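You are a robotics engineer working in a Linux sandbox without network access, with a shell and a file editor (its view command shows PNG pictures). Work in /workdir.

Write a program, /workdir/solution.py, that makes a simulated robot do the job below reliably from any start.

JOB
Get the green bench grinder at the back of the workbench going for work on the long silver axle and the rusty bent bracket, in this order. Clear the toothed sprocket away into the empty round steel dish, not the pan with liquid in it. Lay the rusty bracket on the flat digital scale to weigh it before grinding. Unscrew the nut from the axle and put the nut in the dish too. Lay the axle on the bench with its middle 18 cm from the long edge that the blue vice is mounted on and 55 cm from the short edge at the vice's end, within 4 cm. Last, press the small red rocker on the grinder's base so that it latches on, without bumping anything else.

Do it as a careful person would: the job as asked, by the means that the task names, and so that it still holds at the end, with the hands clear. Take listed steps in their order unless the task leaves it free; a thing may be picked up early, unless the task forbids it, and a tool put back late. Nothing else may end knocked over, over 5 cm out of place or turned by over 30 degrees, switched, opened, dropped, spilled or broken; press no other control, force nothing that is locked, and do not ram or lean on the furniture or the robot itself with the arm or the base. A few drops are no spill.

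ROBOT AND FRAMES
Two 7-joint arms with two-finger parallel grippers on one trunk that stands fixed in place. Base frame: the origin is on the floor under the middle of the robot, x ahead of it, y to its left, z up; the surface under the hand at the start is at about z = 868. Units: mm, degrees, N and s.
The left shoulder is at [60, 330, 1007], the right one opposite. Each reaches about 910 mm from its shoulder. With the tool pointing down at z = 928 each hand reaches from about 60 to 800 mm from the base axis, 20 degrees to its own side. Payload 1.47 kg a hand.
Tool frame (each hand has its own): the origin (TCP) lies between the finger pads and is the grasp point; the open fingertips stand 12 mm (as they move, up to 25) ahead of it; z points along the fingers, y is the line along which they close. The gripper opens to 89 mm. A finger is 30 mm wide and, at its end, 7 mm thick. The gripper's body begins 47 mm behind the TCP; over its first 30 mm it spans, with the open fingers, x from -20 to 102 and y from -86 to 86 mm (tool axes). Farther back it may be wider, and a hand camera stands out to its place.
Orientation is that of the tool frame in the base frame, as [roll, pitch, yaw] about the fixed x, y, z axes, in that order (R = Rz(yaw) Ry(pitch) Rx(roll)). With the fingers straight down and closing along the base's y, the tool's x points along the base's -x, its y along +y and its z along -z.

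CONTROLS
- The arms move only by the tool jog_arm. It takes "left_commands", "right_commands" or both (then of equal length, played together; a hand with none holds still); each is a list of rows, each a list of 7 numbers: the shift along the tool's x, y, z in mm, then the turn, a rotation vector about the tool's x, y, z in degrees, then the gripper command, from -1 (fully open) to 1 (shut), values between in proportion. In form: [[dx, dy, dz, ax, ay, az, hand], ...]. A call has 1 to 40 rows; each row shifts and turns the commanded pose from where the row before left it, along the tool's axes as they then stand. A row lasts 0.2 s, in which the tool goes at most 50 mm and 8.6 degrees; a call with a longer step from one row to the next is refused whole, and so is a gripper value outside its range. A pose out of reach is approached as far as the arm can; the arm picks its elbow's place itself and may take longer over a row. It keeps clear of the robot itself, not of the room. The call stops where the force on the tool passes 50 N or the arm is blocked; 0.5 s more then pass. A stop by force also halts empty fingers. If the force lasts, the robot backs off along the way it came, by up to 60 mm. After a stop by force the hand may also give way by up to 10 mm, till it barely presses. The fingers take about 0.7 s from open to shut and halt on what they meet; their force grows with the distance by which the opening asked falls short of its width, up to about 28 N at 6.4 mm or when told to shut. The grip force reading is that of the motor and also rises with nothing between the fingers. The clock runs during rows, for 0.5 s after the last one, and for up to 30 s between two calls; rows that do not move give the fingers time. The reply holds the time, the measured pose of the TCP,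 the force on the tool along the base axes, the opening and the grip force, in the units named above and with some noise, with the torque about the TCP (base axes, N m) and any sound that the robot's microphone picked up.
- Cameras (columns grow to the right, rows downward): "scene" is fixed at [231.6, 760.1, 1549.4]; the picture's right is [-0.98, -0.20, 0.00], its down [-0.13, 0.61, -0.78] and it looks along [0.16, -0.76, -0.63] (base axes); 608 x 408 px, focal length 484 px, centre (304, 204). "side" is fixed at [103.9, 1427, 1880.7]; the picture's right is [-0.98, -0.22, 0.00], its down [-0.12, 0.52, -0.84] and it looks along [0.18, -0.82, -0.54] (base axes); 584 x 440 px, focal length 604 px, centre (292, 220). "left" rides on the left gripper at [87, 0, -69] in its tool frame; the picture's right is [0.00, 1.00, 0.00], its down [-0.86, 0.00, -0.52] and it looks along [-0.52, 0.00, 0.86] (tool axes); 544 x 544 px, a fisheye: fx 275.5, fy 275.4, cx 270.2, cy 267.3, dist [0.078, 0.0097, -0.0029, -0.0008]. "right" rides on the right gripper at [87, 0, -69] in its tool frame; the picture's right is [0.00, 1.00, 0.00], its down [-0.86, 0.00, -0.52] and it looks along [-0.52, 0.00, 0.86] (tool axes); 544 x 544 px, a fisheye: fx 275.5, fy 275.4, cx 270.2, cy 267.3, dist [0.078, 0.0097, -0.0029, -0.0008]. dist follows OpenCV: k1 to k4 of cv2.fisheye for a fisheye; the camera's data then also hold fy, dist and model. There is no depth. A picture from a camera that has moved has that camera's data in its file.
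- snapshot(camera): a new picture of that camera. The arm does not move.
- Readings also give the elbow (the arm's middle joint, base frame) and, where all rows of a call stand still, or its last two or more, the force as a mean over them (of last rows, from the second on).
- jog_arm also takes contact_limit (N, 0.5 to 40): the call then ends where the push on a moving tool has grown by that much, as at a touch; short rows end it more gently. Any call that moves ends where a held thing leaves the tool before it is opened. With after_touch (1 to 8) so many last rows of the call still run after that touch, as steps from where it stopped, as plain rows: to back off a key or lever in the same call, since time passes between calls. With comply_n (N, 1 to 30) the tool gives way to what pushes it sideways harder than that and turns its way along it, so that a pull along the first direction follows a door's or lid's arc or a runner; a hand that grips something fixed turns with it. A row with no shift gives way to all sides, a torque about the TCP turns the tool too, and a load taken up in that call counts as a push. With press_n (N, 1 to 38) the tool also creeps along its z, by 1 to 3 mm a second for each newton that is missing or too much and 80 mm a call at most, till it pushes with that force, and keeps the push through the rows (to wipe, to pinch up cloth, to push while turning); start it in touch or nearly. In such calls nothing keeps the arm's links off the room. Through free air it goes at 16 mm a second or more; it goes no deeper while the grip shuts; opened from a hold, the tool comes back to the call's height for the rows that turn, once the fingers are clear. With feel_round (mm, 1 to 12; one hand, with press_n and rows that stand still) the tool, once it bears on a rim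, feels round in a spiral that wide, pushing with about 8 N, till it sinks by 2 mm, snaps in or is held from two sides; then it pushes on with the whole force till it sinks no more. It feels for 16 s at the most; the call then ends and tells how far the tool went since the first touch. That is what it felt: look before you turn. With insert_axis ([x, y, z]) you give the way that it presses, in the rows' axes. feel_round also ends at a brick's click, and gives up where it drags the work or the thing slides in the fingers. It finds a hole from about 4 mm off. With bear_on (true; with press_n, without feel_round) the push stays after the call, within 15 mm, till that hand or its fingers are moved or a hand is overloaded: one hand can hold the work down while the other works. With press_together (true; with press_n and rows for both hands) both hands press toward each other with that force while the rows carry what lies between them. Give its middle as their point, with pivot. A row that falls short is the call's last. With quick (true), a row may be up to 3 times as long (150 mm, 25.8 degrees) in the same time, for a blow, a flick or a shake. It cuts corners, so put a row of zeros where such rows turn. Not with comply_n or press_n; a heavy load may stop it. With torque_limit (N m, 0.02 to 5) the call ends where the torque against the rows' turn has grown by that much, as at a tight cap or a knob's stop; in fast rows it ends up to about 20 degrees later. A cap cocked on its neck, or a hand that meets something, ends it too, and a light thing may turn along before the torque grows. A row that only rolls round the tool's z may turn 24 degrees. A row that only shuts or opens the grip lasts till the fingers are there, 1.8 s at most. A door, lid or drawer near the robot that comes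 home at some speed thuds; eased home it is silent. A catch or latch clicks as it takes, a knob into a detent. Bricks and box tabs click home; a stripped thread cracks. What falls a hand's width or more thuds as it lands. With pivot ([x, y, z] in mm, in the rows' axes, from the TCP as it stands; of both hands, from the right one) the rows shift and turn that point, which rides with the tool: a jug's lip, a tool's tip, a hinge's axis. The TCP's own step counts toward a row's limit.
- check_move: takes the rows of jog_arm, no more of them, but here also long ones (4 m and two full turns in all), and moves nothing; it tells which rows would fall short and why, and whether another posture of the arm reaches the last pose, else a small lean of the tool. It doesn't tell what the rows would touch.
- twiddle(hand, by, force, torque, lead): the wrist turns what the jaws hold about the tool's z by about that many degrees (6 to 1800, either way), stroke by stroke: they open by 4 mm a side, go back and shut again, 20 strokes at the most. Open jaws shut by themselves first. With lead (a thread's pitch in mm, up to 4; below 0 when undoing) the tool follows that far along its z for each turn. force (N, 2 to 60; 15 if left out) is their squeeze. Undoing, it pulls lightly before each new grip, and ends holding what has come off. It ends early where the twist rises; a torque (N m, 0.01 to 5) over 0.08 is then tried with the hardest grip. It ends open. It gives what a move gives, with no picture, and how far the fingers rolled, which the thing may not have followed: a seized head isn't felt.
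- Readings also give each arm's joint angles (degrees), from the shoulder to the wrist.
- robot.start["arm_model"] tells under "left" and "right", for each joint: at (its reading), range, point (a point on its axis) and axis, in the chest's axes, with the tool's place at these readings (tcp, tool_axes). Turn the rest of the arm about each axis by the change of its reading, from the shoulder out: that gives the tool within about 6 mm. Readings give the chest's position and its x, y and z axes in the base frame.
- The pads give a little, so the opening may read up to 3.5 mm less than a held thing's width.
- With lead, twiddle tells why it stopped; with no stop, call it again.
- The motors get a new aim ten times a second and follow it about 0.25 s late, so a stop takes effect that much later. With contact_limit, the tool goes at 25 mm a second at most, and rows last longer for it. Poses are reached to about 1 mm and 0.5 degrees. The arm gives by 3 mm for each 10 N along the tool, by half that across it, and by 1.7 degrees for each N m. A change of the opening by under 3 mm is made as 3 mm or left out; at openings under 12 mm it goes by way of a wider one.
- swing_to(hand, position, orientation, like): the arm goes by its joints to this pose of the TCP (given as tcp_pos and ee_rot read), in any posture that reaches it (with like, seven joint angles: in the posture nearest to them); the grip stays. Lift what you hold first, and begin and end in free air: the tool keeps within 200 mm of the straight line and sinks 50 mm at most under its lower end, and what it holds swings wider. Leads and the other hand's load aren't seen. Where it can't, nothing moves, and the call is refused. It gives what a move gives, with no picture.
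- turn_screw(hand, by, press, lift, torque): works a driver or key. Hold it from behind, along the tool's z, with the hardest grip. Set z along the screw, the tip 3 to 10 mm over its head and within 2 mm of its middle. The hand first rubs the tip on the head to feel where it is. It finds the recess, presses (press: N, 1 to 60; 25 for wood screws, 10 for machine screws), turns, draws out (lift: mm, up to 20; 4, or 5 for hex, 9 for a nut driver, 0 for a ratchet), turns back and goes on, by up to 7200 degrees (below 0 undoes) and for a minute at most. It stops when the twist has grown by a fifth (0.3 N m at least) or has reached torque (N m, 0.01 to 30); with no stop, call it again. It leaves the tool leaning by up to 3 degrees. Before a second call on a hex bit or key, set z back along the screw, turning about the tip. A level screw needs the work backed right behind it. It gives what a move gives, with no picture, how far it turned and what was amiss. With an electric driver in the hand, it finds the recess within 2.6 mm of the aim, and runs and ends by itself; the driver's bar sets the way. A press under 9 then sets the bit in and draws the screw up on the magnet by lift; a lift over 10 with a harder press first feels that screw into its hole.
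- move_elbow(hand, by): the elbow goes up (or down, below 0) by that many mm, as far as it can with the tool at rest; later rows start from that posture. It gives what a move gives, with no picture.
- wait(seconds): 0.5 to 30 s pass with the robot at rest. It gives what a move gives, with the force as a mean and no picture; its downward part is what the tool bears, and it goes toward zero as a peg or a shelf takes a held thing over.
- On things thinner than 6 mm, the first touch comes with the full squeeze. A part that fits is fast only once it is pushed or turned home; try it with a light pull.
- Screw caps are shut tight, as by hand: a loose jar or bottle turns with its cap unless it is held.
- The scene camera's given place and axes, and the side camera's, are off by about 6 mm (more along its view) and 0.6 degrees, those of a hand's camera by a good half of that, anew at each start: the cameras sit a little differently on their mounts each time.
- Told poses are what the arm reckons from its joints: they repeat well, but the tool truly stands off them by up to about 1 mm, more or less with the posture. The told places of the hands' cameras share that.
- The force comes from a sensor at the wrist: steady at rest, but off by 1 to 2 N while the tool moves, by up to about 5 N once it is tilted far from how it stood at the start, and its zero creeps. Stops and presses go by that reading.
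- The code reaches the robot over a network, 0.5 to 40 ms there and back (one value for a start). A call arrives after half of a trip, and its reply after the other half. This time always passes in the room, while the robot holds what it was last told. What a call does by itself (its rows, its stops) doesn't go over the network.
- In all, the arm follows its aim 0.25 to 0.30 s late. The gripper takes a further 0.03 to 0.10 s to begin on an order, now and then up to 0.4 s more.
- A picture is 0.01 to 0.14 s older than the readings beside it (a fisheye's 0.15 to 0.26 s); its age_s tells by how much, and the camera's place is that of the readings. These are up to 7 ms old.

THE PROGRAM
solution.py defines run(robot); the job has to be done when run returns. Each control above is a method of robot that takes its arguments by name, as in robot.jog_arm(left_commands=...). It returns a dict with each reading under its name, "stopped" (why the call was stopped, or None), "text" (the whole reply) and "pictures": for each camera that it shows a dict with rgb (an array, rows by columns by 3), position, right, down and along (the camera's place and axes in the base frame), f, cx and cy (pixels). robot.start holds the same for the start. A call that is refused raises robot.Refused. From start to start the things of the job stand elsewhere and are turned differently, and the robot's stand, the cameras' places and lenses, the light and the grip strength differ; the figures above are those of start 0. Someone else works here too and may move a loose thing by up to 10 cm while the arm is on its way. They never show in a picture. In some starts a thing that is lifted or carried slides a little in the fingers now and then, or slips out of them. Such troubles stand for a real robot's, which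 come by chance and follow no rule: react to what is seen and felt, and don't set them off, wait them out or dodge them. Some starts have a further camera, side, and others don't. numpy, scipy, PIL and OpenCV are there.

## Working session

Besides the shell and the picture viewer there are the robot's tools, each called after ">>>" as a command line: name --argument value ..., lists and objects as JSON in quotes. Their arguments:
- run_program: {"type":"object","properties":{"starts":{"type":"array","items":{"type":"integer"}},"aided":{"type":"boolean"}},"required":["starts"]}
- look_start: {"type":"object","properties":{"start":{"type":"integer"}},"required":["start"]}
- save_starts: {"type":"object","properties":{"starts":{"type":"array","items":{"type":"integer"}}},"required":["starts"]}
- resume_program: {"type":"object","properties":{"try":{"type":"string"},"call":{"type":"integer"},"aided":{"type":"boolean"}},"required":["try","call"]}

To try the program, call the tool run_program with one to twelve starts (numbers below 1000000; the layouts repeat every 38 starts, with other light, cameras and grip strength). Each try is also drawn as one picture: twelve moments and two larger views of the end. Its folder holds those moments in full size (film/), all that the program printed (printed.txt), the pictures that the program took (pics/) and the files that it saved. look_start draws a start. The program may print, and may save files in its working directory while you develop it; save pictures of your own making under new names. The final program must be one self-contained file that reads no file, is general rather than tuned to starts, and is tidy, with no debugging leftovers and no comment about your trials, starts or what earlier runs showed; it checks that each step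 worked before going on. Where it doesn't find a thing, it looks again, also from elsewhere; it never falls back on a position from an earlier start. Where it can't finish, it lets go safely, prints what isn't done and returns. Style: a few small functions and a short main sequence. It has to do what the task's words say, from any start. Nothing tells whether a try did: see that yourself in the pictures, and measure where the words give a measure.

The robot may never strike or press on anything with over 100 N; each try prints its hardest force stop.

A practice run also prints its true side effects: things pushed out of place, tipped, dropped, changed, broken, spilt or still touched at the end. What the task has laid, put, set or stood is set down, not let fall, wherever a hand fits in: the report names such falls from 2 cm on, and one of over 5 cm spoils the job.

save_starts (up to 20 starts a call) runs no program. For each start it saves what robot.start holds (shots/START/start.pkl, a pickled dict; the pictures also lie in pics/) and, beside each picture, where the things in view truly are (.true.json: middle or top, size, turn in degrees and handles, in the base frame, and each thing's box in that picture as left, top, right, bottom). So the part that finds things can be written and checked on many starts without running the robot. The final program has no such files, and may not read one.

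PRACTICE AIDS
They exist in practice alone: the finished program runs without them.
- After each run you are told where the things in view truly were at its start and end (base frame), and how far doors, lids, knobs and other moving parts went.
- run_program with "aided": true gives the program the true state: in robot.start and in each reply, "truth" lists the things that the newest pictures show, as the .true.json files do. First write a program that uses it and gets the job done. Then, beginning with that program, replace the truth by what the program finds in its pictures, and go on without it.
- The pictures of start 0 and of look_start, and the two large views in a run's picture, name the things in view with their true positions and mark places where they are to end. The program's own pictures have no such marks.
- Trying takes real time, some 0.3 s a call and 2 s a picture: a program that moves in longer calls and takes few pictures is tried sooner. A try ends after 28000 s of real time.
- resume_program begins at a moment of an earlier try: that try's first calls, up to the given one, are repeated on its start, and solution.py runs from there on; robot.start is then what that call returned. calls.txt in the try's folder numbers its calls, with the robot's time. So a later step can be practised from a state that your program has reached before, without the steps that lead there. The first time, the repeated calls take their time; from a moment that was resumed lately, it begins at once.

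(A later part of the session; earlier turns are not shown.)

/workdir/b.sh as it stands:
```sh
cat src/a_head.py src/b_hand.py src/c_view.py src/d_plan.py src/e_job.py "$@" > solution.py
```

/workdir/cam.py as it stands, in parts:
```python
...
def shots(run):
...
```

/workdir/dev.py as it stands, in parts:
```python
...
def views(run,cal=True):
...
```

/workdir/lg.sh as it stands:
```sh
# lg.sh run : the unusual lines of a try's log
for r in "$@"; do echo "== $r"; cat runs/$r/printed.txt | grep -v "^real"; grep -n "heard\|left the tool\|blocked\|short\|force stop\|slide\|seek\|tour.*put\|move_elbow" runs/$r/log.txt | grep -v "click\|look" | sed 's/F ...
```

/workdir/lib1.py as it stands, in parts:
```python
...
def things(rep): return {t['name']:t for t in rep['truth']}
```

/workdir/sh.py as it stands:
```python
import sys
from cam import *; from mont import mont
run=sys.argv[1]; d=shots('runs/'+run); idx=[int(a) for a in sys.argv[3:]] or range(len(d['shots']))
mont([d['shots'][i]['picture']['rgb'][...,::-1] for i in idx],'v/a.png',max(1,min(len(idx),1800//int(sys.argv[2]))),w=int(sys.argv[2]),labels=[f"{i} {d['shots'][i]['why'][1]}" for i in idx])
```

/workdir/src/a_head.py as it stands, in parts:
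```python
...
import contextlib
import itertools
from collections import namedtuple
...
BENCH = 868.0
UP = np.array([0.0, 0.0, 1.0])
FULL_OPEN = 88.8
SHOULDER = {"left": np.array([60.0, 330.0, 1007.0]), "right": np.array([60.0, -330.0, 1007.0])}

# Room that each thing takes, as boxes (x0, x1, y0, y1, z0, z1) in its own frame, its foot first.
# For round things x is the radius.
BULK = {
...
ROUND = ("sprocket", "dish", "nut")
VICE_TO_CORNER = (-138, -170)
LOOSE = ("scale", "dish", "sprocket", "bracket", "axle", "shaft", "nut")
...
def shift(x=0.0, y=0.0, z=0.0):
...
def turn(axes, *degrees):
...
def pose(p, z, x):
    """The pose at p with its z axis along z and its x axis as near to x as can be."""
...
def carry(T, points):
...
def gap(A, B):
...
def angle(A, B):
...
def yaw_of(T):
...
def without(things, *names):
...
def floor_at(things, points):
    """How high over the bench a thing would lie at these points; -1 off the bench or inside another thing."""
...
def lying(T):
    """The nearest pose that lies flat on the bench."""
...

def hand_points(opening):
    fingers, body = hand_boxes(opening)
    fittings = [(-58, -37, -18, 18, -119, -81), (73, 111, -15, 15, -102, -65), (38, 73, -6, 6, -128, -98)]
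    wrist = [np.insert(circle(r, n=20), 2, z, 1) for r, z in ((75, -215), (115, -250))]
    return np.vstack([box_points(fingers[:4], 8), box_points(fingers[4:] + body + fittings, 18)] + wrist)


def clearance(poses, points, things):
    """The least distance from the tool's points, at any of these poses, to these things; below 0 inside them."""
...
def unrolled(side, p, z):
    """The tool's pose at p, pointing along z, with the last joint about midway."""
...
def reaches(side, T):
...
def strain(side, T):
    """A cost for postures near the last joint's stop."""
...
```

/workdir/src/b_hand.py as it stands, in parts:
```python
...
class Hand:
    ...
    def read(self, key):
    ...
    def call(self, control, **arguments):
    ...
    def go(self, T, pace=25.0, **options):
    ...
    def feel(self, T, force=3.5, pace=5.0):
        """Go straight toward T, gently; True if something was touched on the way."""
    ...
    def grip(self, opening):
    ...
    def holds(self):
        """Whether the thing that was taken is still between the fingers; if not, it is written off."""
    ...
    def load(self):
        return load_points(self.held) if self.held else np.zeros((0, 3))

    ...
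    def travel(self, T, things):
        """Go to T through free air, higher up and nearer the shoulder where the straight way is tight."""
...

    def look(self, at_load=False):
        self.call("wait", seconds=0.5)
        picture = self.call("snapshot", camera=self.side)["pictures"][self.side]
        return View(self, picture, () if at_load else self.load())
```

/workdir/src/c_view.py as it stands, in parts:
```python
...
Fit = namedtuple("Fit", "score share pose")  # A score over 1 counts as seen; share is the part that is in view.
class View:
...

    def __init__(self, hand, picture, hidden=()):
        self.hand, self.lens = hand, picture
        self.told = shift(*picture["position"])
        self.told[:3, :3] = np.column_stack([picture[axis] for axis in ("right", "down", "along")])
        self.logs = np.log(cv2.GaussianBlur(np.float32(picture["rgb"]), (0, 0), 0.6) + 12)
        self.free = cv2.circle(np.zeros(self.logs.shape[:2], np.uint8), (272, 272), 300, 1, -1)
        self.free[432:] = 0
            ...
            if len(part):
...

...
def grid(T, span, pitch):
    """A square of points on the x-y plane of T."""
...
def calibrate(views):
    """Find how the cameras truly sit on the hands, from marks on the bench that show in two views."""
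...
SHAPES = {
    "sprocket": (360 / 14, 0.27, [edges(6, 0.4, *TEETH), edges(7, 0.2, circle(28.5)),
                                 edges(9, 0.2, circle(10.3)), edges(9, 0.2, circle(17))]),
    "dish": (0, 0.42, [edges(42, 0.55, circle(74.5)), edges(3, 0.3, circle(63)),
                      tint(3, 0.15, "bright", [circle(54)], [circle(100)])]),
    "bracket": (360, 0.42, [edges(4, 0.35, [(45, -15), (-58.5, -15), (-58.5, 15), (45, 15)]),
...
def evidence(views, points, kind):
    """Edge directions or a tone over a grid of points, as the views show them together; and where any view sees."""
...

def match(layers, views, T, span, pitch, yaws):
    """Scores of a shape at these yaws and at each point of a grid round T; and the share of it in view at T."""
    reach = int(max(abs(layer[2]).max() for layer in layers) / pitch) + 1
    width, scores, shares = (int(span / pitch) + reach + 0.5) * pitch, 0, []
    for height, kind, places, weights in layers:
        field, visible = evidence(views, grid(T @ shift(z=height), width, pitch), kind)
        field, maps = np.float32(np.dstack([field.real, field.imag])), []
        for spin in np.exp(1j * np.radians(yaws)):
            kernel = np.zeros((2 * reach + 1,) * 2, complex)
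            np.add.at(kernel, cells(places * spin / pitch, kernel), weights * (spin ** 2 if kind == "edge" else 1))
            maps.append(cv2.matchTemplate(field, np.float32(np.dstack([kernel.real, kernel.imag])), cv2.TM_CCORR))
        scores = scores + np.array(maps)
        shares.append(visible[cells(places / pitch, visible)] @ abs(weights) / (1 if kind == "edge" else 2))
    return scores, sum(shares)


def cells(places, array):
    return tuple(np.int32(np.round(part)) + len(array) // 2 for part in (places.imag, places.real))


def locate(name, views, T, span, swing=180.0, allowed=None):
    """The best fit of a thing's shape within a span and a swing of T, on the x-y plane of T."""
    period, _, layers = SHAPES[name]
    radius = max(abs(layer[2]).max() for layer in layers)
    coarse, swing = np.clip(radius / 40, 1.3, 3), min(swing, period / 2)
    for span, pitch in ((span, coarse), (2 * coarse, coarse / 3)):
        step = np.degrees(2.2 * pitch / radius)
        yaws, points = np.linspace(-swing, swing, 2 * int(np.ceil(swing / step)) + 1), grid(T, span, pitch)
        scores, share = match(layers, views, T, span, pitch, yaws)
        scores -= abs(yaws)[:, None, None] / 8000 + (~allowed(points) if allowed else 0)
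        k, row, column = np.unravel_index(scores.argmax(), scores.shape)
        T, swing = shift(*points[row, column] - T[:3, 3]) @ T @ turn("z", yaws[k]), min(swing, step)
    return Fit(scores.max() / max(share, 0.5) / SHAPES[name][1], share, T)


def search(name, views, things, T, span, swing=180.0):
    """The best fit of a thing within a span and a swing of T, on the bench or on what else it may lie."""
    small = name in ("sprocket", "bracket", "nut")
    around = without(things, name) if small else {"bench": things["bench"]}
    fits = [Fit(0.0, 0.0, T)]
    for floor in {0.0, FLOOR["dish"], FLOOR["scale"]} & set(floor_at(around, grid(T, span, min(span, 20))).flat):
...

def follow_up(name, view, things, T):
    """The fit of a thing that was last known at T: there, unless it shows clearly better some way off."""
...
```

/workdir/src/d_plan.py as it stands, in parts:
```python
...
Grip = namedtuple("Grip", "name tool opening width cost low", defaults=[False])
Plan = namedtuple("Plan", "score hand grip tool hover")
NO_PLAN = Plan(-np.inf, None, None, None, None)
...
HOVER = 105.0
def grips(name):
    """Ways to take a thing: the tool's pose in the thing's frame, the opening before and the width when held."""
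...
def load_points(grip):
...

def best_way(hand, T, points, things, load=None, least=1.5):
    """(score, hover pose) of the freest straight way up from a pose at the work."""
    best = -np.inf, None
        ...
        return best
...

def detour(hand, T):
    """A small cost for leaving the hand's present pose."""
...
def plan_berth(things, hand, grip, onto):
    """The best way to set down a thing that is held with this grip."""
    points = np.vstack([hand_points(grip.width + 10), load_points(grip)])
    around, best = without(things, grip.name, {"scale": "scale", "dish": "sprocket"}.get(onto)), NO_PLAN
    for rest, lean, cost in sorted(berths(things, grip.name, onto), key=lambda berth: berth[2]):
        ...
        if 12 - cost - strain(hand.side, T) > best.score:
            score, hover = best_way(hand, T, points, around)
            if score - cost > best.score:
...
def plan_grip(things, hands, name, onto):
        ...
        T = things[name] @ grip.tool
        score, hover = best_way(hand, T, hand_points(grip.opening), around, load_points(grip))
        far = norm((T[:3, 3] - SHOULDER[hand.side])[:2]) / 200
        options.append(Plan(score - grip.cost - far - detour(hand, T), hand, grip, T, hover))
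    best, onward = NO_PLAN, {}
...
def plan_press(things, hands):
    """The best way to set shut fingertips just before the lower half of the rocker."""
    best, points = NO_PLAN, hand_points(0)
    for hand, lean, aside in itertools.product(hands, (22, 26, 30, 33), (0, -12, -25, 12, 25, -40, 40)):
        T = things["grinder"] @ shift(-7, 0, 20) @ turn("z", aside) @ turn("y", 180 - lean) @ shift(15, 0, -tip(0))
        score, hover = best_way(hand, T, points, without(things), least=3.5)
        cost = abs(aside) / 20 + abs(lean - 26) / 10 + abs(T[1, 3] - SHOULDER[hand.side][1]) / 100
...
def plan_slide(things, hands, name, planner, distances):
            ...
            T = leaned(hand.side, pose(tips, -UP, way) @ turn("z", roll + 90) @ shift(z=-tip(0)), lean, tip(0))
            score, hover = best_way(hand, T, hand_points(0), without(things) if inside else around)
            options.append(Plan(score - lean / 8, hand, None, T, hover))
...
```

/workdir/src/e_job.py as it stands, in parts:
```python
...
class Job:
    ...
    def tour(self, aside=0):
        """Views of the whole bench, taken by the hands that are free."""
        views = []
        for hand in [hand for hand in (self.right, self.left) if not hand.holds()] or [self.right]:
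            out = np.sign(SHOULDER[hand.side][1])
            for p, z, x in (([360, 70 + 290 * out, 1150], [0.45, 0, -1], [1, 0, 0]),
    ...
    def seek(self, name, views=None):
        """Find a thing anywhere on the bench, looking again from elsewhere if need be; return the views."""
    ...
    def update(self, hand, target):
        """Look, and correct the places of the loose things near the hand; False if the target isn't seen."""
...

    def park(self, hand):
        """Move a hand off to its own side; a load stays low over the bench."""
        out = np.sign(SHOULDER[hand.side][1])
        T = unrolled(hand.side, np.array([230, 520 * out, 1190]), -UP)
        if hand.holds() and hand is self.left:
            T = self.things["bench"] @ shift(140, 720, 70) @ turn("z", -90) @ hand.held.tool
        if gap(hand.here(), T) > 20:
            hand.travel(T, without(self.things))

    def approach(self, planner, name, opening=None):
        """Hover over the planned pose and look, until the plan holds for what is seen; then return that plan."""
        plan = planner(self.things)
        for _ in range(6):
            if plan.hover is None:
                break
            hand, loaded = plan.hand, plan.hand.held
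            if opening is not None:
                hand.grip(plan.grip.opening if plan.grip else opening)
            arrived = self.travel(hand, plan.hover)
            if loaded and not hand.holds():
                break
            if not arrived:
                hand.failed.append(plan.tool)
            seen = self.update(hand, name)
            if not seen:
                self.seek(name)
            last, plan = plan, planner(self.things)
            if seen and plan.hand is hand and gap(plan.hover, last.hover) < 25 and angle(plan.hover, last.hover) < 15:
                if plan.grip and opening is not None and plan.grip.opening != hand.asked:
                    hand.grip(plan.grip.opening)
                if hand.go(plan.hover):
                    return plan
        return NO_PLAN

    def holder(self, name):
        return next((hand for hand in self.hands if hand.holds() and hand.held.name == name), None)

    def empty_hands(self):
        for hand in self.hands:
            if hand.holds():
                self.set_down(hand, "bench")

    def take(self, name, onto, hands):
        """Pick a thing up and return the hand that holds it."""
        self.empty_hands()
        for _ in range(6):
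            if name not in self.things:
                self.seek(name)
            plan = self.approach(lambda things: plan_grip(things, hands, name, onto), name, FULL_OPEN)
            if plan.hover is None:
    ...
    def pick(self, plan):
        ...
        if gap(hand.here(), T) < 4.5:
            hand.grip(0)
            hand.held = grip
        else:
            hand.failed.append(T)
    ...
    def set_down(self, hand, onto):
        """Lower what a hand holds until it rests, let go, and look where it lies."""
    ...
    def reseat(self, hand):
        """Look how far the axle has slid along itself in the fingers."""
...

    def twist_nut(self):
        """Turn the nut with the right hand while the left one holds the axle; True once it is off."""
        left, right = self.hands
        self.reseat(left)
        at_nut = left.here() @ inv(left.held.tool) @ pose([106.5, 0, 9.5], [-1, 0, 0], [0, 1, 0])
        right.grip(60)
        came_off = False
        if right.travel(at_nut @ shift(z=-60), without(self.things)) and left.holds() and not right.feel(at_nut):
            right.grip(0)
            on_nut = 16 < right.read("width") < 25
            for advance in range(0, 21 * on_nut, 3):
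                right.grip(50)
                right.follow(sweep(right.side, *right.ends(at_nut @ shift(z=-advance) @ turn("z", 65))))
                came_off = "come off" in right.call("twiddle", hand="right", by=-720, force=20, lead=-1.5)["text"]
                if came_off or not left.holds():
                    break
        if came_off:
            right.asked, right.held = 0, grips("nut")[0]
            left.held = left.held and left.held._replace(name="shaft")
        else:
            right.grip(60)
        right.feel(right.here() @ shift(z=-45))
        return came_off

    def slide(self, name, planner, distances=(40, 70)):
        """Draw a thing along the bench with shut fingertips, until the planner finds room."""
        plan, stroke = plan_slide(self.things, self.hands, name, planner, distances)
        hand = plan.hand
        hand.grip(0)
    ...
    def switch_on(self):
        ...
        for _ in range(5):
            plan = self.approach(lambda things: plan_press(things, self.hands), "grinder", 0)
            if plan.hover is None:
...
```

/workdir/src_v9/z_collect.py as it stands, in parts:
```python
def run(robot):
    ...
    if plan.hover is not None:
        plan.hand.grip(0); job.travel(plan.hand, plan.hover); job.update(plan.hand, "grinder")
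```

```bash
cd /workdir && sed -n 105,190p runs/012_start52/log.txt | grep -v "^   look" | sed 's/F \[[^]]*\]//; s/; the commanded pose.*//; s/hardest press of base, trunk or arm so far/HP/; s/stops so far/S/' | cut -c1-270 | awk 'NR<24 || NR>38'; for r in 105 84 41 42; do grep "twist_nut.*strokes" runs/012_start$r/log.txt | sed 's/F \[[^]]*\]//; s/twist_nut.unscrew//; s/.<module>//'| cut -c1-170; done; python sh.py 012_start53 450 11 12 13
```

```text
 202.5 l travel/travel/approach [279.5, 209.3, 998.0] w 45.2  E 1247 J [27, -46, 1, 149, 0, 77, 117]
     fit axle 1.69 sh 1.00 [281.1 208.1 868. ] -90.0
 204.9 l approach/take/unscrew [280.3, 208.4, 998.4] w 45.2  E 1248 J [26, -46, 1, 149, 1, 77, 117]
 210.1 l feel/pick/take [280.1, 208.7, 891.7] w 45.2  E 1262 J [26, -41, 2, 164, 1, 56, 117] stopped in row 23 (left hand): TOUCH
 210.8 l pick/take/unscrew [280.2, 208.5, 893.9] w 45.2  E 1262 J [26, -41, 2, 164, 1, 57, 117]
 211.9 l grip/pick/take [280.3, 208.5, 893.9] w 12.1  E 1262 J [26, -41, 2, 164, 1, 57, 117]
 212.8 l pick/take/unscrew [280.2, 209.5, 901.3] w 12.1  E 1260 J [26, -42, 2, 163, 1, 58, 117]
 217.4 l feel/pick/take [279.7, 208.3, 999.6] w 11.7  E 1247 J [26, -46, 2, 149, 1, 77, 117]
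 219.1 l travel/travel/unscrew [431.2, 176.4, 1019.3] w 11.7  E 1297 J [34, -21, -26, 134, 28, 62, 86]
     fit shaft 1.53 sh 0.67 [432.9 161.  998. ] -90.0
 221.1 r grip/twist_nut/unscrew [232.4, -519.6, 1194.0] w 59.7  E 1195 J [-138, 59, 148, 106, -33, 124, 52]
 225.6 r travel/twist_nut/unscrew [432.1, 30.8, 1100.6] w 59.7  E 1237 J [-68, 42, 113, 128, 4, 31, 34]
 228.7 r feel/twist_nut/unscrew [431.8, 79.0, 1067.3] w 59.7  E 1242 J [-56, 39, 104, 128, 6, 23, 33]
 229.8 r grip/twist_nut/unscrew [431.7, 79.0, 1067.3] w 18.7  E 1242 J [-56, 39, 104, 128, 6, 23, 33]
 230.9 r grip/twist_nut/unscrew [431.8, 79.0, 1067.3] w 49.9  E 1242 J [-56, 39, 104, 128, 6, 23, 33]
 233.3 r twist_nut/unscrew/<module> [432.1, 79.0, 1067.3] w 49.9  E 1274 J [-61, 27, 107, 126, 31, 27, 79]
 241.7 r twist_nut/unscrew/<module> [429.5, 77.3, 1069.3] w 19.1  E 1090 J [-44, 76, 106, 124, -60, 41, -125] HP: 40 N | S: 1 | stopped: the arm was blocked (forearm on something outside)
 242.8 r grip/twist_nut/unscrew [430.6, 77.1, 1069.3] w 49.9  E 1090 J [-44, 76, 106, 123, -61, 41, -125] HP: 40 N | S: 1
 250.2 r twist_nut/unscrew/<module> [430.2, 77.5, 1068.6] w 49.9  E 1276 J [-63, 26, 109, 126, 33, 27, 79] HP: 40 N | S: 1
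 258.6 r twist_nut/unscrew/<module> [431.3, 75.3, 1070.3] w 21.8  E 1089 J [-44, 76, 106, 123, -60, 42, -126] HP: 40 N | S: 2 | stopped: the arm was blocked (forearm on something outside)
 259.8 r grip/twist_nut/unscrew [432.0, 75.0, 1070.0] w 49.5  E 1089 J [-44, 76, 106, 123, -60, 42, -126] HP: 40 N | S: 2
 267.1 r twist_nut/unscrew/<module> [431.8, 75.3, 1069.9] w 49.5  E 1276 J [-64, 26, 109, 126, 33, 28, 78] HP: 40 N | S: 2
 275.9 r twist_nut/unscrew/<module> [430.7, 73.1, 1070.8] w 18.7  E 1089 J [-45, 76, 106, 124, -60, 41, -128] HP: 62 N | S: 3 | stopped: the arm was blocked (forearm on something outside)
 359.3 l travel/travel/approach [352.4, 131.2, 998.5] w 11.7  E 1292 J [58, -25, -21, 134, -9, 69, -17] HP: 62 N | S: 7
     fit scale 1.79 sh 0.56 [580. 217. 868.] -0.8
     fit dish 0.48 sh 0.15 [486.2 -42.3 868. ] 0.0
     fit sprocket 0.47 sh 0.34 [461.7   5.1 882. ] -25.7
 362.8 l approach/set_down/empty_hands [352.3, 131.4, 999.0] w 11.7  E 1292 J [58, -25, -21, 134, -9, 69, -17] HP: 62 N | S: 7
 366.7 l feel/lower/set_down [351.6, 131.3, 915.2] w 11.7  E 1297 J [57, -20, -22, 144, -9, 54, -18] HP: 62 N | S: 7
 368.9 l feel/lower/set_down [351.8, 131.1, 897.7] w 11.7  E 1299 J [57, -18, -23, 146, -9, 51, -18] HP: 62 N | S: 7
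 370.2 l feel/lower/set_down [352.2, 131.0, 894.9] w 11.7  E 1300 J [57, -18, -23, 146, -8, 50, -18] HP: 62 N | S: 7 | stopped in row 4 (left hand): TOUCH
 371.1 l grip/set_down/empty_hands [352.2, 131.0, 895.0] w 21.4  E 1300 J [57, -18, -23, 146, -8, 50, -18] HP: 62 N | S: 7
 373.0 l set_down/empty_hands/unscrew [351.2, 130.9, 998.5] w 21.8  E 1292 J [56, -25, -18, 134, -8, 69, -17] HP: 62 N | S: 7
 374.3 l grip/set_down/empty_hands [351.4, 130.8, 998.8] w 88.5  E 1292 J [56, -25, -18, 134, -8, 69, -17] HP: 62 N | S: 7
     fit scale 1.80 sh 0.56 [580. 217. 868.] -0.8
     fit dish 0.47 sh 0.15 [486.2 -42.3 868. ] 0.0
     fit sprocket 0.27 sh 1.00 [429.6  64.4 868. ] -17.0
     fit axle 1.72 sh 1.00 [353.8 129.8 868. ] 120.0
 381.5 l travel/park/travel [229.3, 520.3, 1191.7] w 88.5  E 1243 J [10, -46, -26, 109, -20, 111, 30] HP: 62 N | S: 7
 384.2 r travel/travel/tour [360.5, -219.7, 1150.2] w 60.1  E 1237 J [-127, 49, 166, 131, -26, 78, 42] HP: 62 N | S: 7
 387.7 r travel/travel/tour [600.3, -199.1, 1170.9] w 60.1  E 1301 J [-119, 2, 136, 94, -9, 64, 19] HP: 62 N | S: 7
 390.5 r travel/travel/tour [520.1, -50.4, 1151.1] w 60.1  E 1301 J [-105, 4, 144, 98, -18, 66, 43] HP: 62 N | S: 7
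 394.2 r travel/travel/tour [440.2, -99.7, 1131.2] w 60.1  E 1302 J [-104, 7, 139, 96, -4, 89, -43] HP: 62 N | S: 7
 399.8 r travel/park/travel [230.0, -520.2, 1189.5] w 60.1  E 1216 J [-151, 53, 148, 108, -27, 117, 43] HP: 62 N | S: 7
 402.1 l travel/travel/tour [360.1, 359.8, 1150.6] w 88.5  E 1209 J [28, -57, -17, 134, -22, 77, 16] HP: 62 N | S: 7
 405.4 l travel/travel/tour [600.1, 260.0, 1171.0] w 88.5  E 1302 J [38, -5, -28, 97, -7, 63, 12] HP: 62 N | S: 7
 408.4 l travel/travel/tour [519.3, 70.6, 1151.0] w 88.5  E 1303 J [46, -5, -10, 100, -16, 65, 39] HP: 62 N | S: 7
 412.1 l travel/travel/tour [439.0, 140.7, 1131.0] w 88.5  E 1303 J [53, -10, -23, 100, -4, 89, -48] HP: 62 N | S: 7
     fit axle 1.25 sh 1.00 [352.8 131.6 868. ] 120.0
 419.0 l grip/approach/take [439.4, 140.7, 1131.0] w 44.9  E 1303 J [53, -10, -23, 99, -4, 89, -48] HP: 62 N | S: 7
 420.7 l travel/travel/approach [352.3, 132.6, 999.1] w 44.9  E 1294 J [50, -24, -13, 134, -6, 69, -20] HP: 62 N | S: 7
     fit scale 1.79 sh 0.56 [580. 218. 868.] -0.0
     fit dish 0.41 sh 0.13 [486.2 -42.3 868. ] 0.0
     fit sprocket 0.30 sh 1.00 [430.1  64.7 868. ] -17.0
     fit axle 1.73 sh 1.00 [353.7 130.1 868. ] 120.0
 424.9 l approach/take/unscrew [353.4, 131.0, 999.2] w 44.9  E 1295 J [50, -24, -14, 134, -6, 69, -20] HP: 62 N | S: 7
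 430.1 l feel/pick/take [353.2, 131.2, 891.8] w 44.9  E 1302 J [51, -16, -16, 146, -6, 49, -20] HP: 62 N | S: 7 | stopped in row 23 (left hand): TOUCH
 430.9 l pick/take/unscrew [353.3, 131.1, 893.9] w 44.9  E 1301 J [51, -17, -16, 146, -6, 50, -20] HP: 62 N | S: 7
 269.7 r  [632.2, -76.1, 1072.0] w 29.2  E 1199 J [-47, 47, 79, 92, 5, 53, -99] fingers rolled: -720.0 | strokes: 5
 328.7 r  [630.8, -80.0, 1073.4] w 28.8  E 1201 J [-48, 46, 80, 93, 5, 53, -99] fingers rolled: -720.0 | strokes: 5
 388.3 r  [629.6, -80.6, 1074.5] w 28.8  E 1198 J [-48, 47, 81, 93, 4, 53, -98] fingers rolled: -720.0 | strokes: 5
 447.6 r  [629.0, -83.3, 1076.6] w 28.8  E 1194 J [-49, 49, 83, 93, 2, 53, -98] fingers rolled: -720.0 | strokes: 5
 465.0 r  [628.8, -87.1, 1077.5] w 18.4  E 1131 J [-49, 65, 95, 91, -21, 57, -172] fingers rolled: -270.0 | strokes: 2 | stopped: it has come off its thread and is still 
 257.4 r  [430.6, 23.1, 1071.4] w 30.0  E 1304 J [16, -11, 10, 127, 67, 55, -125] fingers rolled: -720.0 | strokes: 5
 316.6 r  [430.7, 20.1, 1071.1] w 28.9  E 1305 J [20, -11, 6, 127, 65, 55, -124] fingers rolled: -720.0 | strokes: 5
 375.6 r  [429.9, 18.0, 1071.9] w 28.9  E 1304 J [22, -11, 4, 127, 64, 55, -124] fingers rolled: -720.0 | strokes: 5
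 434.4 r  [429.0, 14.2, 1074.0] w 28.9  E 1303 J [23, -12, 3, 128, 64, 54, -124] fingers rolled: -720.0 | strokes: 5
 450.0 r  [431.3, 10.8, 1076.3] w 18.5  E 1304 J [24, -12, 1, 128, 64, 55, -153] fingers rolled: -210.0 | strokes: 2 | stopped: it has come off its thread and is still he
 252.8 r  [579.0, -24.4, 1068.2] w 28.8  E 1282 J [-1, 12, 17, 100, 55, 63, -124] fingers rolled: -720.0 | strokes: 5
 311.2 r  [578.1, -27.7, 1071.5] w 28.8  E 1282 J [-2, 12, 19, 100, 55, 63, -124] fingers rolled: -720.0 | strokes: 5
 369.4 r  [578.0, -29.8, 1071.2] w 28.8  E 1282 J [-3, 12, 19, 100, 55, 64, -125] fingers rolled: -720.0 | strokes: 5
 425.4 r  [578.1, -38.2, 1076.3] w 18.3  E 1284 J [-4, 11, 18, 101, 56, 65, -125] fingers rolled: -720.0 | strokes: 5 | stopped: it has come off its thread and is still h
 266.9 r  [431.0, 24.3, 1069.7] w 29.9  E 1304 J [19, -11, 7, 127, 66, 54, -124] fingers rolled: -720.0 | strokes: 5
 325.6 r  [429.9, 19.7, 1071.9] w 29.1  E 1304 J [21, -11, 5, 127, 64, 55, -124] fingers rolled: -720.0 | strokes: 5
 383.8 r  [430.1, 19.4, 1073.6] w 29.1  E 1305 J [22, -11, 4, 127, 64, 55, -123] fingers rolled: -720.0 | strokes: 5
 440.2 r  [430.4, 11.2, 1078.9] w 18.7  E 1304 J [22, -12, 3, 127, 64, 56, -123] fingers rolled: -720.0 | strokes: 5 | stopped: it has come off its thread and is still he
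```

View /workdir/v/a.png

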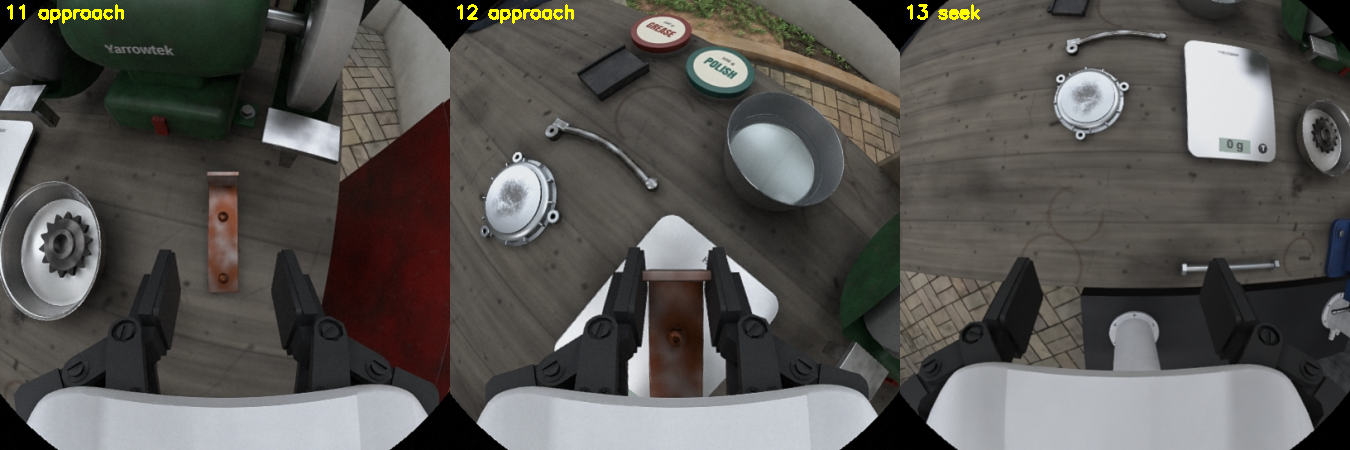

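```bash
cd /workdir && grep " r " runs/012_start52/log.txt | sed 's/F \[[^]]*\]//; s/; the commanded pose.*//' | cut -c1-150 | head -32; dmesg 2>/dev/null | tail -5; cat /sys/fs/cgroup/memory.events /sys/fs/cgroup/memory.max 2>/dev/null; cat > /tmp/mem.py <<'E'
import sys,resource,time; sys.path.insert(0,'/workdir')
from dev import *
mem=lambda s:print(s,resource.getrusage(0).ru_maxrss//1024,'MB %.1f s'%time.process_time())
st,V,n,res=views('012_start44',False); mem('loaded')
S.calibrate(st+V[:n]); mem('cal')
class R: start=shots('runs/012_start44')['start']
j=S.Job(R)
for name in ("vice", "bench", "grinder", "scale", "dish", "sprocket", "bracket", "axle"):
    j.seek(name,V[:n]); mem(name); print('   ',j.things[name][:3,3].round(1),round(S.yaw_of(j.things[name]),1))
E
sh b.sh; python /tmp/mem.py
```

```text
  11.7 r travel/travel/tour [359.6, -220.0, 1150.4] w 88.9  E 1233 J [-1, -50, 16, 132, 8, 72, 10]
  15.8 r travel/travel/tour [599.4, -200.0, 1171.1] w 88.9  E 1302 J [-9, -2, 24, 94, -6, 64, 17]
  18.6 r travel/travel/tour [519.7, -50.4, 1150.8] w 88.9  E 1302 J [0, -4, 35, 98, -12, 66, 39]
  23.1 r travel/travel/tour [440.4, -99.7, 1129.9] w 88.9  E 1303 J [2, -5, 26, 95, 2, 89, -49]
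  28.7 r travel/park/travel [229.7, -520.0, 1190.9] w 88.9  E 1273 J [-42, -36, -3, 111, -1, 105, 2]
 116.8 r grip/approach/take [229.9, -519.9, 1190.8] w 33.9  E 1273 J [-42, -36, -3, 111, -1, 105, 2]
 126.0 r travel/travel/approach [503.3, -261.3, 1010.8] w 33.9  E 1274 J [-52, -29, 61, 127, 8, 55, 53]
 132.0 r grip/approach/take [503.0, -261.4, 1011.2] w 33.9  E 1275 J [-52, -29, 61, 127, 8, 55, 53]
 133.0 r travel/travel/approach [537.2, -228.7, 1011.2] w 33.9  E 1281 J [-63, -23, 75, 118, 3, 56, 60]
 139.0 r grip/approach/take [537.5, -228.7, 1011.2] w 33.9  E 1281 J [-63, -23, 75, 118, 3, 56, 60]
 139.9 r travel/travel/approach [502.1, -261.9, 1011.8] w 33.9  E 1276 J [-51, -29, 59, 127, 8, 55, 53]
 145.9 r grip/approach/take [502.3, -261.6, 1011.6] w 33.9  E 1276 J [-51, -28, 60, 127, 7, 55, 53]
 146.8 r travel/travel/approach [537.6, -228.4, 1011.7] w 33.9  E 1284 J [-63, -21, 75, 118, 2, 56, 61]
 152.8 r approach/take/put [537.4, -228.8, 1011.6] w 33.9  E 1284 J [-62, -21, 74, 118, 2, 56, 61]
 157.9 r feel/pick/take [565.1, -261.1, 906.6] w 33.9  E 1273 J [-92, -22, 102, 125, 3, 39, 60]
 159.0 r grip/pick/take [565.1, -261.1, 906.4] w 4.7  E 1273 J [-92, -22, 102, 125, 3, 39, 60]
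 160.1 r pick/take/put [564.6, -261.2, 914.3] w 4.7  E 1276 J [-90, -21, 100, 125, 2, 40, 60]
 165.0 r feel/pick/take [538.0, -229.2, 1011.9] w 4.7  E 1284 J [-63, -22, 75, 118, 2, 56, 61]
 169.7 r travel/travel/approach [623.2, 166.9, 1028.7] w 4.7  E 1164 J [-117, -50, 135, 49, 32, 67, 0]
 170.9 r travel/travel/approach [623.1, 167.1, 1029.8] w 4.7  E 1166 J [-117, -50, 136, 49, 31, 67, 0]
 174.1 r approach/set_down/put [621.0, 166.8, 1030.4] w 4.7  E 1166 J [-117, -49, 135, 50, 31, 67, 1]
 178.4 r feel/lower/set_down [620.7, 166.5, 943.6] w 4.7  E 1161 J [-112, -51, 135, 64, 35, 54, -1]
 180.5 r feel/lower/set_down [620.5, 166.7, 925.4] w 4.7  E 1156 J [-111, -52, 135, 66, 36, 52, -2]
 182.0 r feel/lower/set_down [620.7, 166.7, 924.3] w 4.7  E 1156 J [-111, -52, 135, 66, 36, 52, -2] stopped in row 5 (right hand): TOUCH
 182.9 r grip/set_down/put [620.8, 166.7, 924.3] w 14.8  E 1156 J [-111, -52, 135, 66, 36, 52, -2]
 184.9 r set_down/put [621.4, 166.7, 1027.9] w 14.8  E 1161 J [-116, -51, 132, 48, 34, 69, 0]
 186.2 r grip/set_down/put [621.4, 166.8, 1028.1] w 88.9  E 1161 J [-116, -51, 132, 48, 34, 69, 0]
 197.4 r travel/park/travel [232.2, -519.9, 1194.0] w 88.9  E 1195 J [-138, 59, 148, 106, -33, 124, 52]
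 221.1 r grip/twist_nut/unscrew [232.4, -519.6, 1194.0] w 59.7  E 1195 J [-138, 59, 148, 106, -33, 124, 52]
 225.6 r travel/twist_nut/unscrew [432.1, 30.8, 1100.6] w 59.7  E 1237 J [-68, 42, 113, 128, 4, 31, 34]
 228.7 r feel/twist_nut/unscrew [431.8, 79.0, 1067.3] w 59.7  E 1242 J [-56, 39, 104, 128, 6, 23, 33]
 229.8 r grip/twist_nut/unscrew [431.7, 79.0, 1067.3] w 18.7  E 1242 J [-56, 39, 104, 128, 6, 23, 33]
loaded 212 MB 0.8 s
cal 320 MB 2.9 s
vice 320 MB 4.4 s
    [ 379. -171.  868.] 0.0
bench 936 MB 16.0 s
    [ 241. -340.  868.] 0.0
grinder 936 MB 17.3 s
    [ 692. -120.  868.] 0.0
scale 936 MB 21.2 s
    [580. 170. 868.] 0.0
dish 936 MB 21.8 s
    [479.3 -93.3 868. ] 0.0
sprocket 936 MB 31.3 s
    [320.8 366.4 868. ] 2.8
bracket 936 MB 69.3 s
    [617.6 -37.6 868. ] 80.7
axle 936 MB 74.2 s
    [279.2 158.9 868. ] -90.0
```

```bash
cd /workdir && python - <<'E'
def sub(f,a,b,n=1):
    s=open(f).read(); assert s.count(a)>=1,(f,a); open(f,'w').write(s.replace(a,b) if n==0 else s.replace(a,b,n))
def cut(f,a,b,new):
    s=open(f).read(); i=s.index(a); j=s.index(b,i) if b else len(s); open(f,'w').write(s[:i]+new+s[j:])
A,B,C,D,J=[f'src/{n}.py' for n in('a_head','b_hand','c_view','d_plan','e_job')]
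cut(C,'def match(','def follow_up','''def match(layers, views, T, span, pitch, yaws):
    """For each of these yaws, a shape's scores on a grid round T; with the share of the shape that is in view at T."""
    reach = int(max(abs(layer[2]).max() for layer in layers) / pitch) + 1
    width, fields, share = (int(span / pitch) + reach + 0.5) * pitch, [], 0
    for height, kind, places, weights in layers:
        field, visible = evidence(views, grid(T @ shift(z=height), width, pitch), kind)
        fields.append(planes(field))
        share += visible[cells(places / pitch, visible)] @ abs(weights) / (1 if kind == "edge" else 2)
    for yaw in yaws:
        scores, spin = 0, np.exp(1j * np.radians(yaw))
        for field, (_, kind, places, weights) in zip(fields, layers):
            kernel = np.zeros((2 * reach + 1,) * 2, complex)
            np.add.at(kernel, cells(places * spin / pitch, kernel), weights * (spin ** 2 if kind == "edge" else 1))
            scores = scores + cv2.matchTemplate(field, planes(kernel), cv2.TM_CCORR)
        yield yaw, scores, share


def planes(array):
    return np.float32(np.dstack([array.real, array.imag]))


def cells(places, array):
    return tuple(np.int32(np.round(part)) + len(array) // 2 for part in (places.imag, places.real))


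def locate(name, views, T, span, swing=180.0, allowed=None):
    """The best fit of a thing's shape within a span and a swing of T, on the x-y plane of T."""
    period, least, layers = SHAPES[name]
    radius = max(abs(layer[2]).max() for layer in layers)
    coarse, swing = np.interp(radius, [50, 120, 800], [1.3, 3, 6]), min(swing, period / 2)
    for span, pitch in ((span, coarse), (2 * coarse, coarse / 3)):
        step = np.degrees(2.2 * pitch / radius)
        yaws, points = np.linspace(-swing, swing, 2 * int(np.ceil(swing / step)) + 1), grid(T, span, pitch)
        barred = ~allowed(points) if allowed else 0
        score, yaw, cell, share = max(((scores - barred).max() - abs(yaw) / 8000, yaw, (scores - barred).argmax(), share)
                                      for yaw, scores, share in match(layers, views, T, span, pitch, yaws))
        T, swing = shift(*points.reshape(-1, 3)[cell] - T[:3, 3]) @ T @ turn("z", yaw), min(swing, step)
    return Fit(score / max(share, 0.5) / least, share, T)


def search(name, views, things, T, span, swing=180.0):
    """The best fit of a thing within a span and a swing of T, on the bench or on what else it may lie."""
    around = without(things, name) if name in ("sprocket", "bracket", "nut") else {"bench": things["bench"]}
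    points, fits = grid(lying(T), span, min(span, 20)), [Fit(0.0, 0.0, T)]
    floors = floor_at(around, points)
    for floor in np.unique(floors[floors >= 0]):
        low, high = points[floors == floor].min(0), points[floors == floor].max(0)
        middle = shift(*(low + high) / 2 + floor * UP) @ turn("z", yaw_of(T))
        fits.append(locate(name, views, middle, min(span, (high - low).max() / 2 + 20), swing,
                           lambda places: floor_at(around, places) == floor))
    return max(fits, key=lambda fit: fit.score * max(fit.share, 0.5))


''')
# planner: the low-body check concerns the hand alone
cut(D,'def best_way','def detour','''def best_way(hand, T, opening, things, carried=NOTHING, lifted=NOTHING, least=1.5):
    """(score, hover pose) of the freest straight way up from a pose at the work, with a load set down or taken up."""
    best, points = (-np.inf, None), hand_points(opening)
    if not reaches(hand.side, T) or carry(T, points[points[:, 2] < -40])[:, 2].min() < BENCH + 12:
        return best
    if any(gap(T, failed) < 12 and angle(T, failed) < 10 for failed in hand.failed):
        return best
    for way in [UP] + [-T[:3, 2]] * int(T[2, 2] > -0.99) + [UP - [0.6, 0, 0]] * (len(lifted) > 0):
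        path = [shift(*way * height / way[2]) @ T for height in (0, 12, 25, 45, 70, HOVER)]
        room = min(clearance(path, np.vstack([points, carried]), things), 12)
        if len(lifted) and room > best[0]:
            room -= max(min(clearance([T], lifted, things), 6) - clearance(path[1:], lifted, things), 0)
        if room > max(least, best[0] + 0.5) and reaches(hand.side, path[-1]):
            best = room, path[-1]
        if best[0] == 12:
            break
    return best[0] - strain(hand.side, T), best[1]


''')
sub(D,'''    points = np.vstack([hand_points(grip.width + 10), load_points(grip)])
''','''    load = load_points(grip)
''')
sub(D,"best_way(hand, T, points, around)","best_way(hand, T, grip.width + 10, around, carried=load)")
sub(D,"best_way(hand, T, hand_points(grip.opening), around, load_points(grip))","best_way(hand, T, grip.opening, around, lifted=load_points(grip))")
sub(D,"    best, points = NO_PLAN, hand_points(0)\n","    best = NO_PLAN\n")
sub(D,"best_way(hand, T, points, without(things), least=3.5)","best_way(hand, T, 0, without(things), least=3.5)")
sub(D,"best_way(hand, T, hand_points(0), without","best_way(hand, T, 0, without")
sub(A,"def hand_points","@functools.cache\ndef hand_points")
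sub(A,"import itertools","import functools\nimport itertools")
sub(A,"FULL_OPEN = 88.8\n","FULL_OPEN = 88.8\nNOTHING = np.zeros((0, 3))\n")
sub(A,'''"right": np.array([60.0, -330.0, 1007.0])}
''','''"right": np.array([60.0, -330.0, 1007.0])}
# Joint angles with the elbow up, for an arm that stands aside and for the one that turns the nut.
PARKED, TWISTING = [-22, -38, -13, 111, -8, 106, 12], [12, 0, 5, 112, 62, 60, -9]
''')
sub(B,"else np.zeros((0, 3))","else NOTHING")
sub(B,"() if at_load","NOTHING if at_load")
sub(C,"hidden=()","hidden=NOTHING")
sub(B,'''    def look(self''','''    def unwind(self, posture):
        """Where the upper arm has twisted away from a posture, swing it back, with the tool in free air."""
        if abs(self.read("joint angles")[2] - posture[2]) > 30:
            with contextlib.suppress(self.robot.Refused):
                self.call("swing_to", hand=self.side, position=[*map(float, self.read("tcp_pos"))],
                          orientation=[*map(float, self.read("ee_rot"))], like=posture)

    def look(self''')
sub(J,'''        """Views of the whole bench, taken by the hands that are free."""
        views = []
        for hand in [hand for hand in (self.right, self.left) if not hand.holds()] or [self.right]:
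''','''        """Views of the whole bench, taken by both hands once they are empty."""
        self.empty_hands()
        views = []
        for hand in (self.right, self.left):
''')
cut(J,'    def park(','    def holder','''    def park(self, hand):
        """Move a hand off to its own side; a load stays low over the bench."""
        loaded = hand.holds()
        if loaded:
            T = self.things["bench"] @ shift(140, 720, 70) @ turn("z", -90) @ hand.held.tool
        else:
            T = unrolled(hand.side, np.array([230, 520 * np.sign(SHOULDER[hand.side][1]), 1190]), -UP)
        if gap(hand.here(), T) > 20 and hand.travel(T, without(self.things)) and not loaded:
            hand.unwind(PARKED)

    def step_back(self, hand):
        """Move a little aside, so that the fingers and their load no longer hide what was under them."""
        here, points = hand.here(), np.vstack([hand_points(hand.asked), hand.load()])
        for bearing in (180, 130, -130, 90, -90):
            T = shift(*(lying(here) @ turn("z", bearing))[:3, 0] * 100 + 20 * UP) @ here
            if reaches(hand.side, T) and clearance([T], points, without(self.things)) > 20:
                return self.travel(hand, T)
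        return False

    def approach(self, planner, name):
        """Hover over the planned pose and look, until the thing is where the plan has it; then return that plan."""
        plan = planner(self.things)
        for _ in range(6):
            if plan.hover is None:
                break
            hand, loaded, believed = plan.hand, plan.hand.held, self.things[name]
            self.hover(plan)
            if loaded and not hand.holds():
                break
            if not (self.update(hand, name) or self.step_back(hand) and self.update(hand, name) or loaded):
                self.seek(name)
            plan = planner(self.things)
            if plan.hand is hand and gap(believed, self.things[name]) < 15 and self.hover(plan):
                return plan
        return NO_PLAN

    def hover(self, plan):
        """Bring the hand to where its plan begins; a pose that it can't get to isn't planned again."""
        hand, loaded = plan.hand, plan.hand.held
        if not loaded and hand.asked != plan.opening:
            hand.grip(plan.opening)
        arrived = self.travel(hand, plan.hover)
        if not arrived and (hand.holds() or not loaded):
            hand.failed.append(plan.tool)
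        return arrived

''')
sub(D,'''Plan = namedtuple("Plan", "score hand grip tool hover")''','''Plan = namedtuple("Plan", "score hand grip tool hover opening", defaults=[0])''')
sub(D,"far - detour(hand, T), hand, grip, T, hover))","far - detour(hand, T), hand, grip, T, hover, grip.opening))")
sub(J,"name, onto), name, FULL_OPEN)","name, onto), name)")
sub(J,'''"grinder", 0)''','''"grinder")''')
sub(J,'''        for hand in self.hands:
            if hand.holds():
                self.set_down(hand, "bench")''','''        for hand in (self.right, self.left):
            if hand.holds():
                self.set_down(hand, "bench")''')
sub(J,'''                self.empty_hands()
                self.seek(name)
''','''                self.seek(name)
''')
sub(J,'''        hand.grip(0)
        if self.travel(hand, plan.hover):
''','''        if self.hover(plan):
''')
cut(J,'    def twist_nut','    def slide','''    def twist_nut(self):
        """Turn the nut with the right hand while the left one holds the axle; True once it is off."""
        left, right = self.hands
        self.reseat(left)
        at_nut = left.here() @ inv(left.held.tool) @ pose([106.5, 0, 9.5], [-1, 0, 0], [0, 1, 0])
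        right.grip(60)
        if not right.travel(at_nut @ shift(z=-130), without(self.things)):
            return False
        right.unwind(TWISTING)
        came_off = False
        if right.go(at_nut @ shift(z=-50)) and left.holds() and not right.feel(at_nut):
            right.grip(0)
            for stroke in range(32 if 16 < right.read("width") < 25 else 0):
                right.grip(38)
                right.go(at_nut @ shift(z=-THREAD * stroke * 160 / 360) @ turn("z", 85))
                reply = right.call("twiddle", hand="right", by=-160, force=20, lead=-THREAD)
                came_off = "come off" in reply["text"]
                if reply["stopped"] or came_off or not left.holds():
                    break
        if came_off:
            right.asked, right.held = 0, grips("nut")[0]
            left.held = left.held and left.held._replace(name="shaft")
        else:
            right.grip(60)
        right.feel(right.here() @ shift(z=-45))
        return came_off

''')
sub(A,"VICE_TO_CORNER = ","THREAD = 1.5\nVICE_TO_CORNER = ")
E
sh b.sh; python /tmp/mem.py; sh b.sh src/z_true.py; python plan_test.py 8 14 15; grep -n "twiddle\|197\.\|186\." runs/012_start52/calls.txt | head -5
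```

```text
loaded 212 MB 0.8 s
cal 321 MB 2.7 s
vice 321 MB 3.9 s
    [ 378.9 -170.6  868. ] 0.0
bench 368 MB 6.3 s
    [ 240.9 -338.6  868. ] -0.0
grinder 368 MB 7.3 s
    [ 691.9 -119.3  868. ] -0.0
scale 368 MB 10.3 s
    [579.8 170.3 868. ] -0.0
dish 368 MB 11.0 s
    [478.7 -93.7 868. ] -0.0
sprocket 368 MB 15.1 s
    [320.9 366.5 868. ] 2.8
bracket 368 MB 29.5 s
    [617.5 -37.4 868. ] 80.5
axle 368 MB 34.2 s
    [279.6 177.8 868. ] 89.5
8 | spr r o89 w72 l0 s7 b4 l0 | bra l o34 w4 l0 s6 b10 l0 | axl l o45 w12 l0 s7 b9 l0 | nut r b-1 l0 | press -inf | slide right 5 [-65.   0.   0.] | 24.9s
14 | spr l o89 w72 l0 s8 b4 l0 | bra r o34 w4 l22 s4 b10 l22 | axl l o45 w12 l0 s7 b9 l0 | nut r b-0 l0 | press 2.3r | 8.3s
15 | spr l o89 w72 l0 s8 b4 l0 | bra r o50 w30 l42 s-13 b10 l42 | axl l o45 w12 l0 s7 b9 l0 | nut r b-0 l0 | press 2.7r | 9.1s
81:81 186.2 s jog_arm
85:85 197.4 s jog_arm
105:105 241.7 s twiddle
108:108 258.6 s twiddle
111:111 275.9 s twiddle
```

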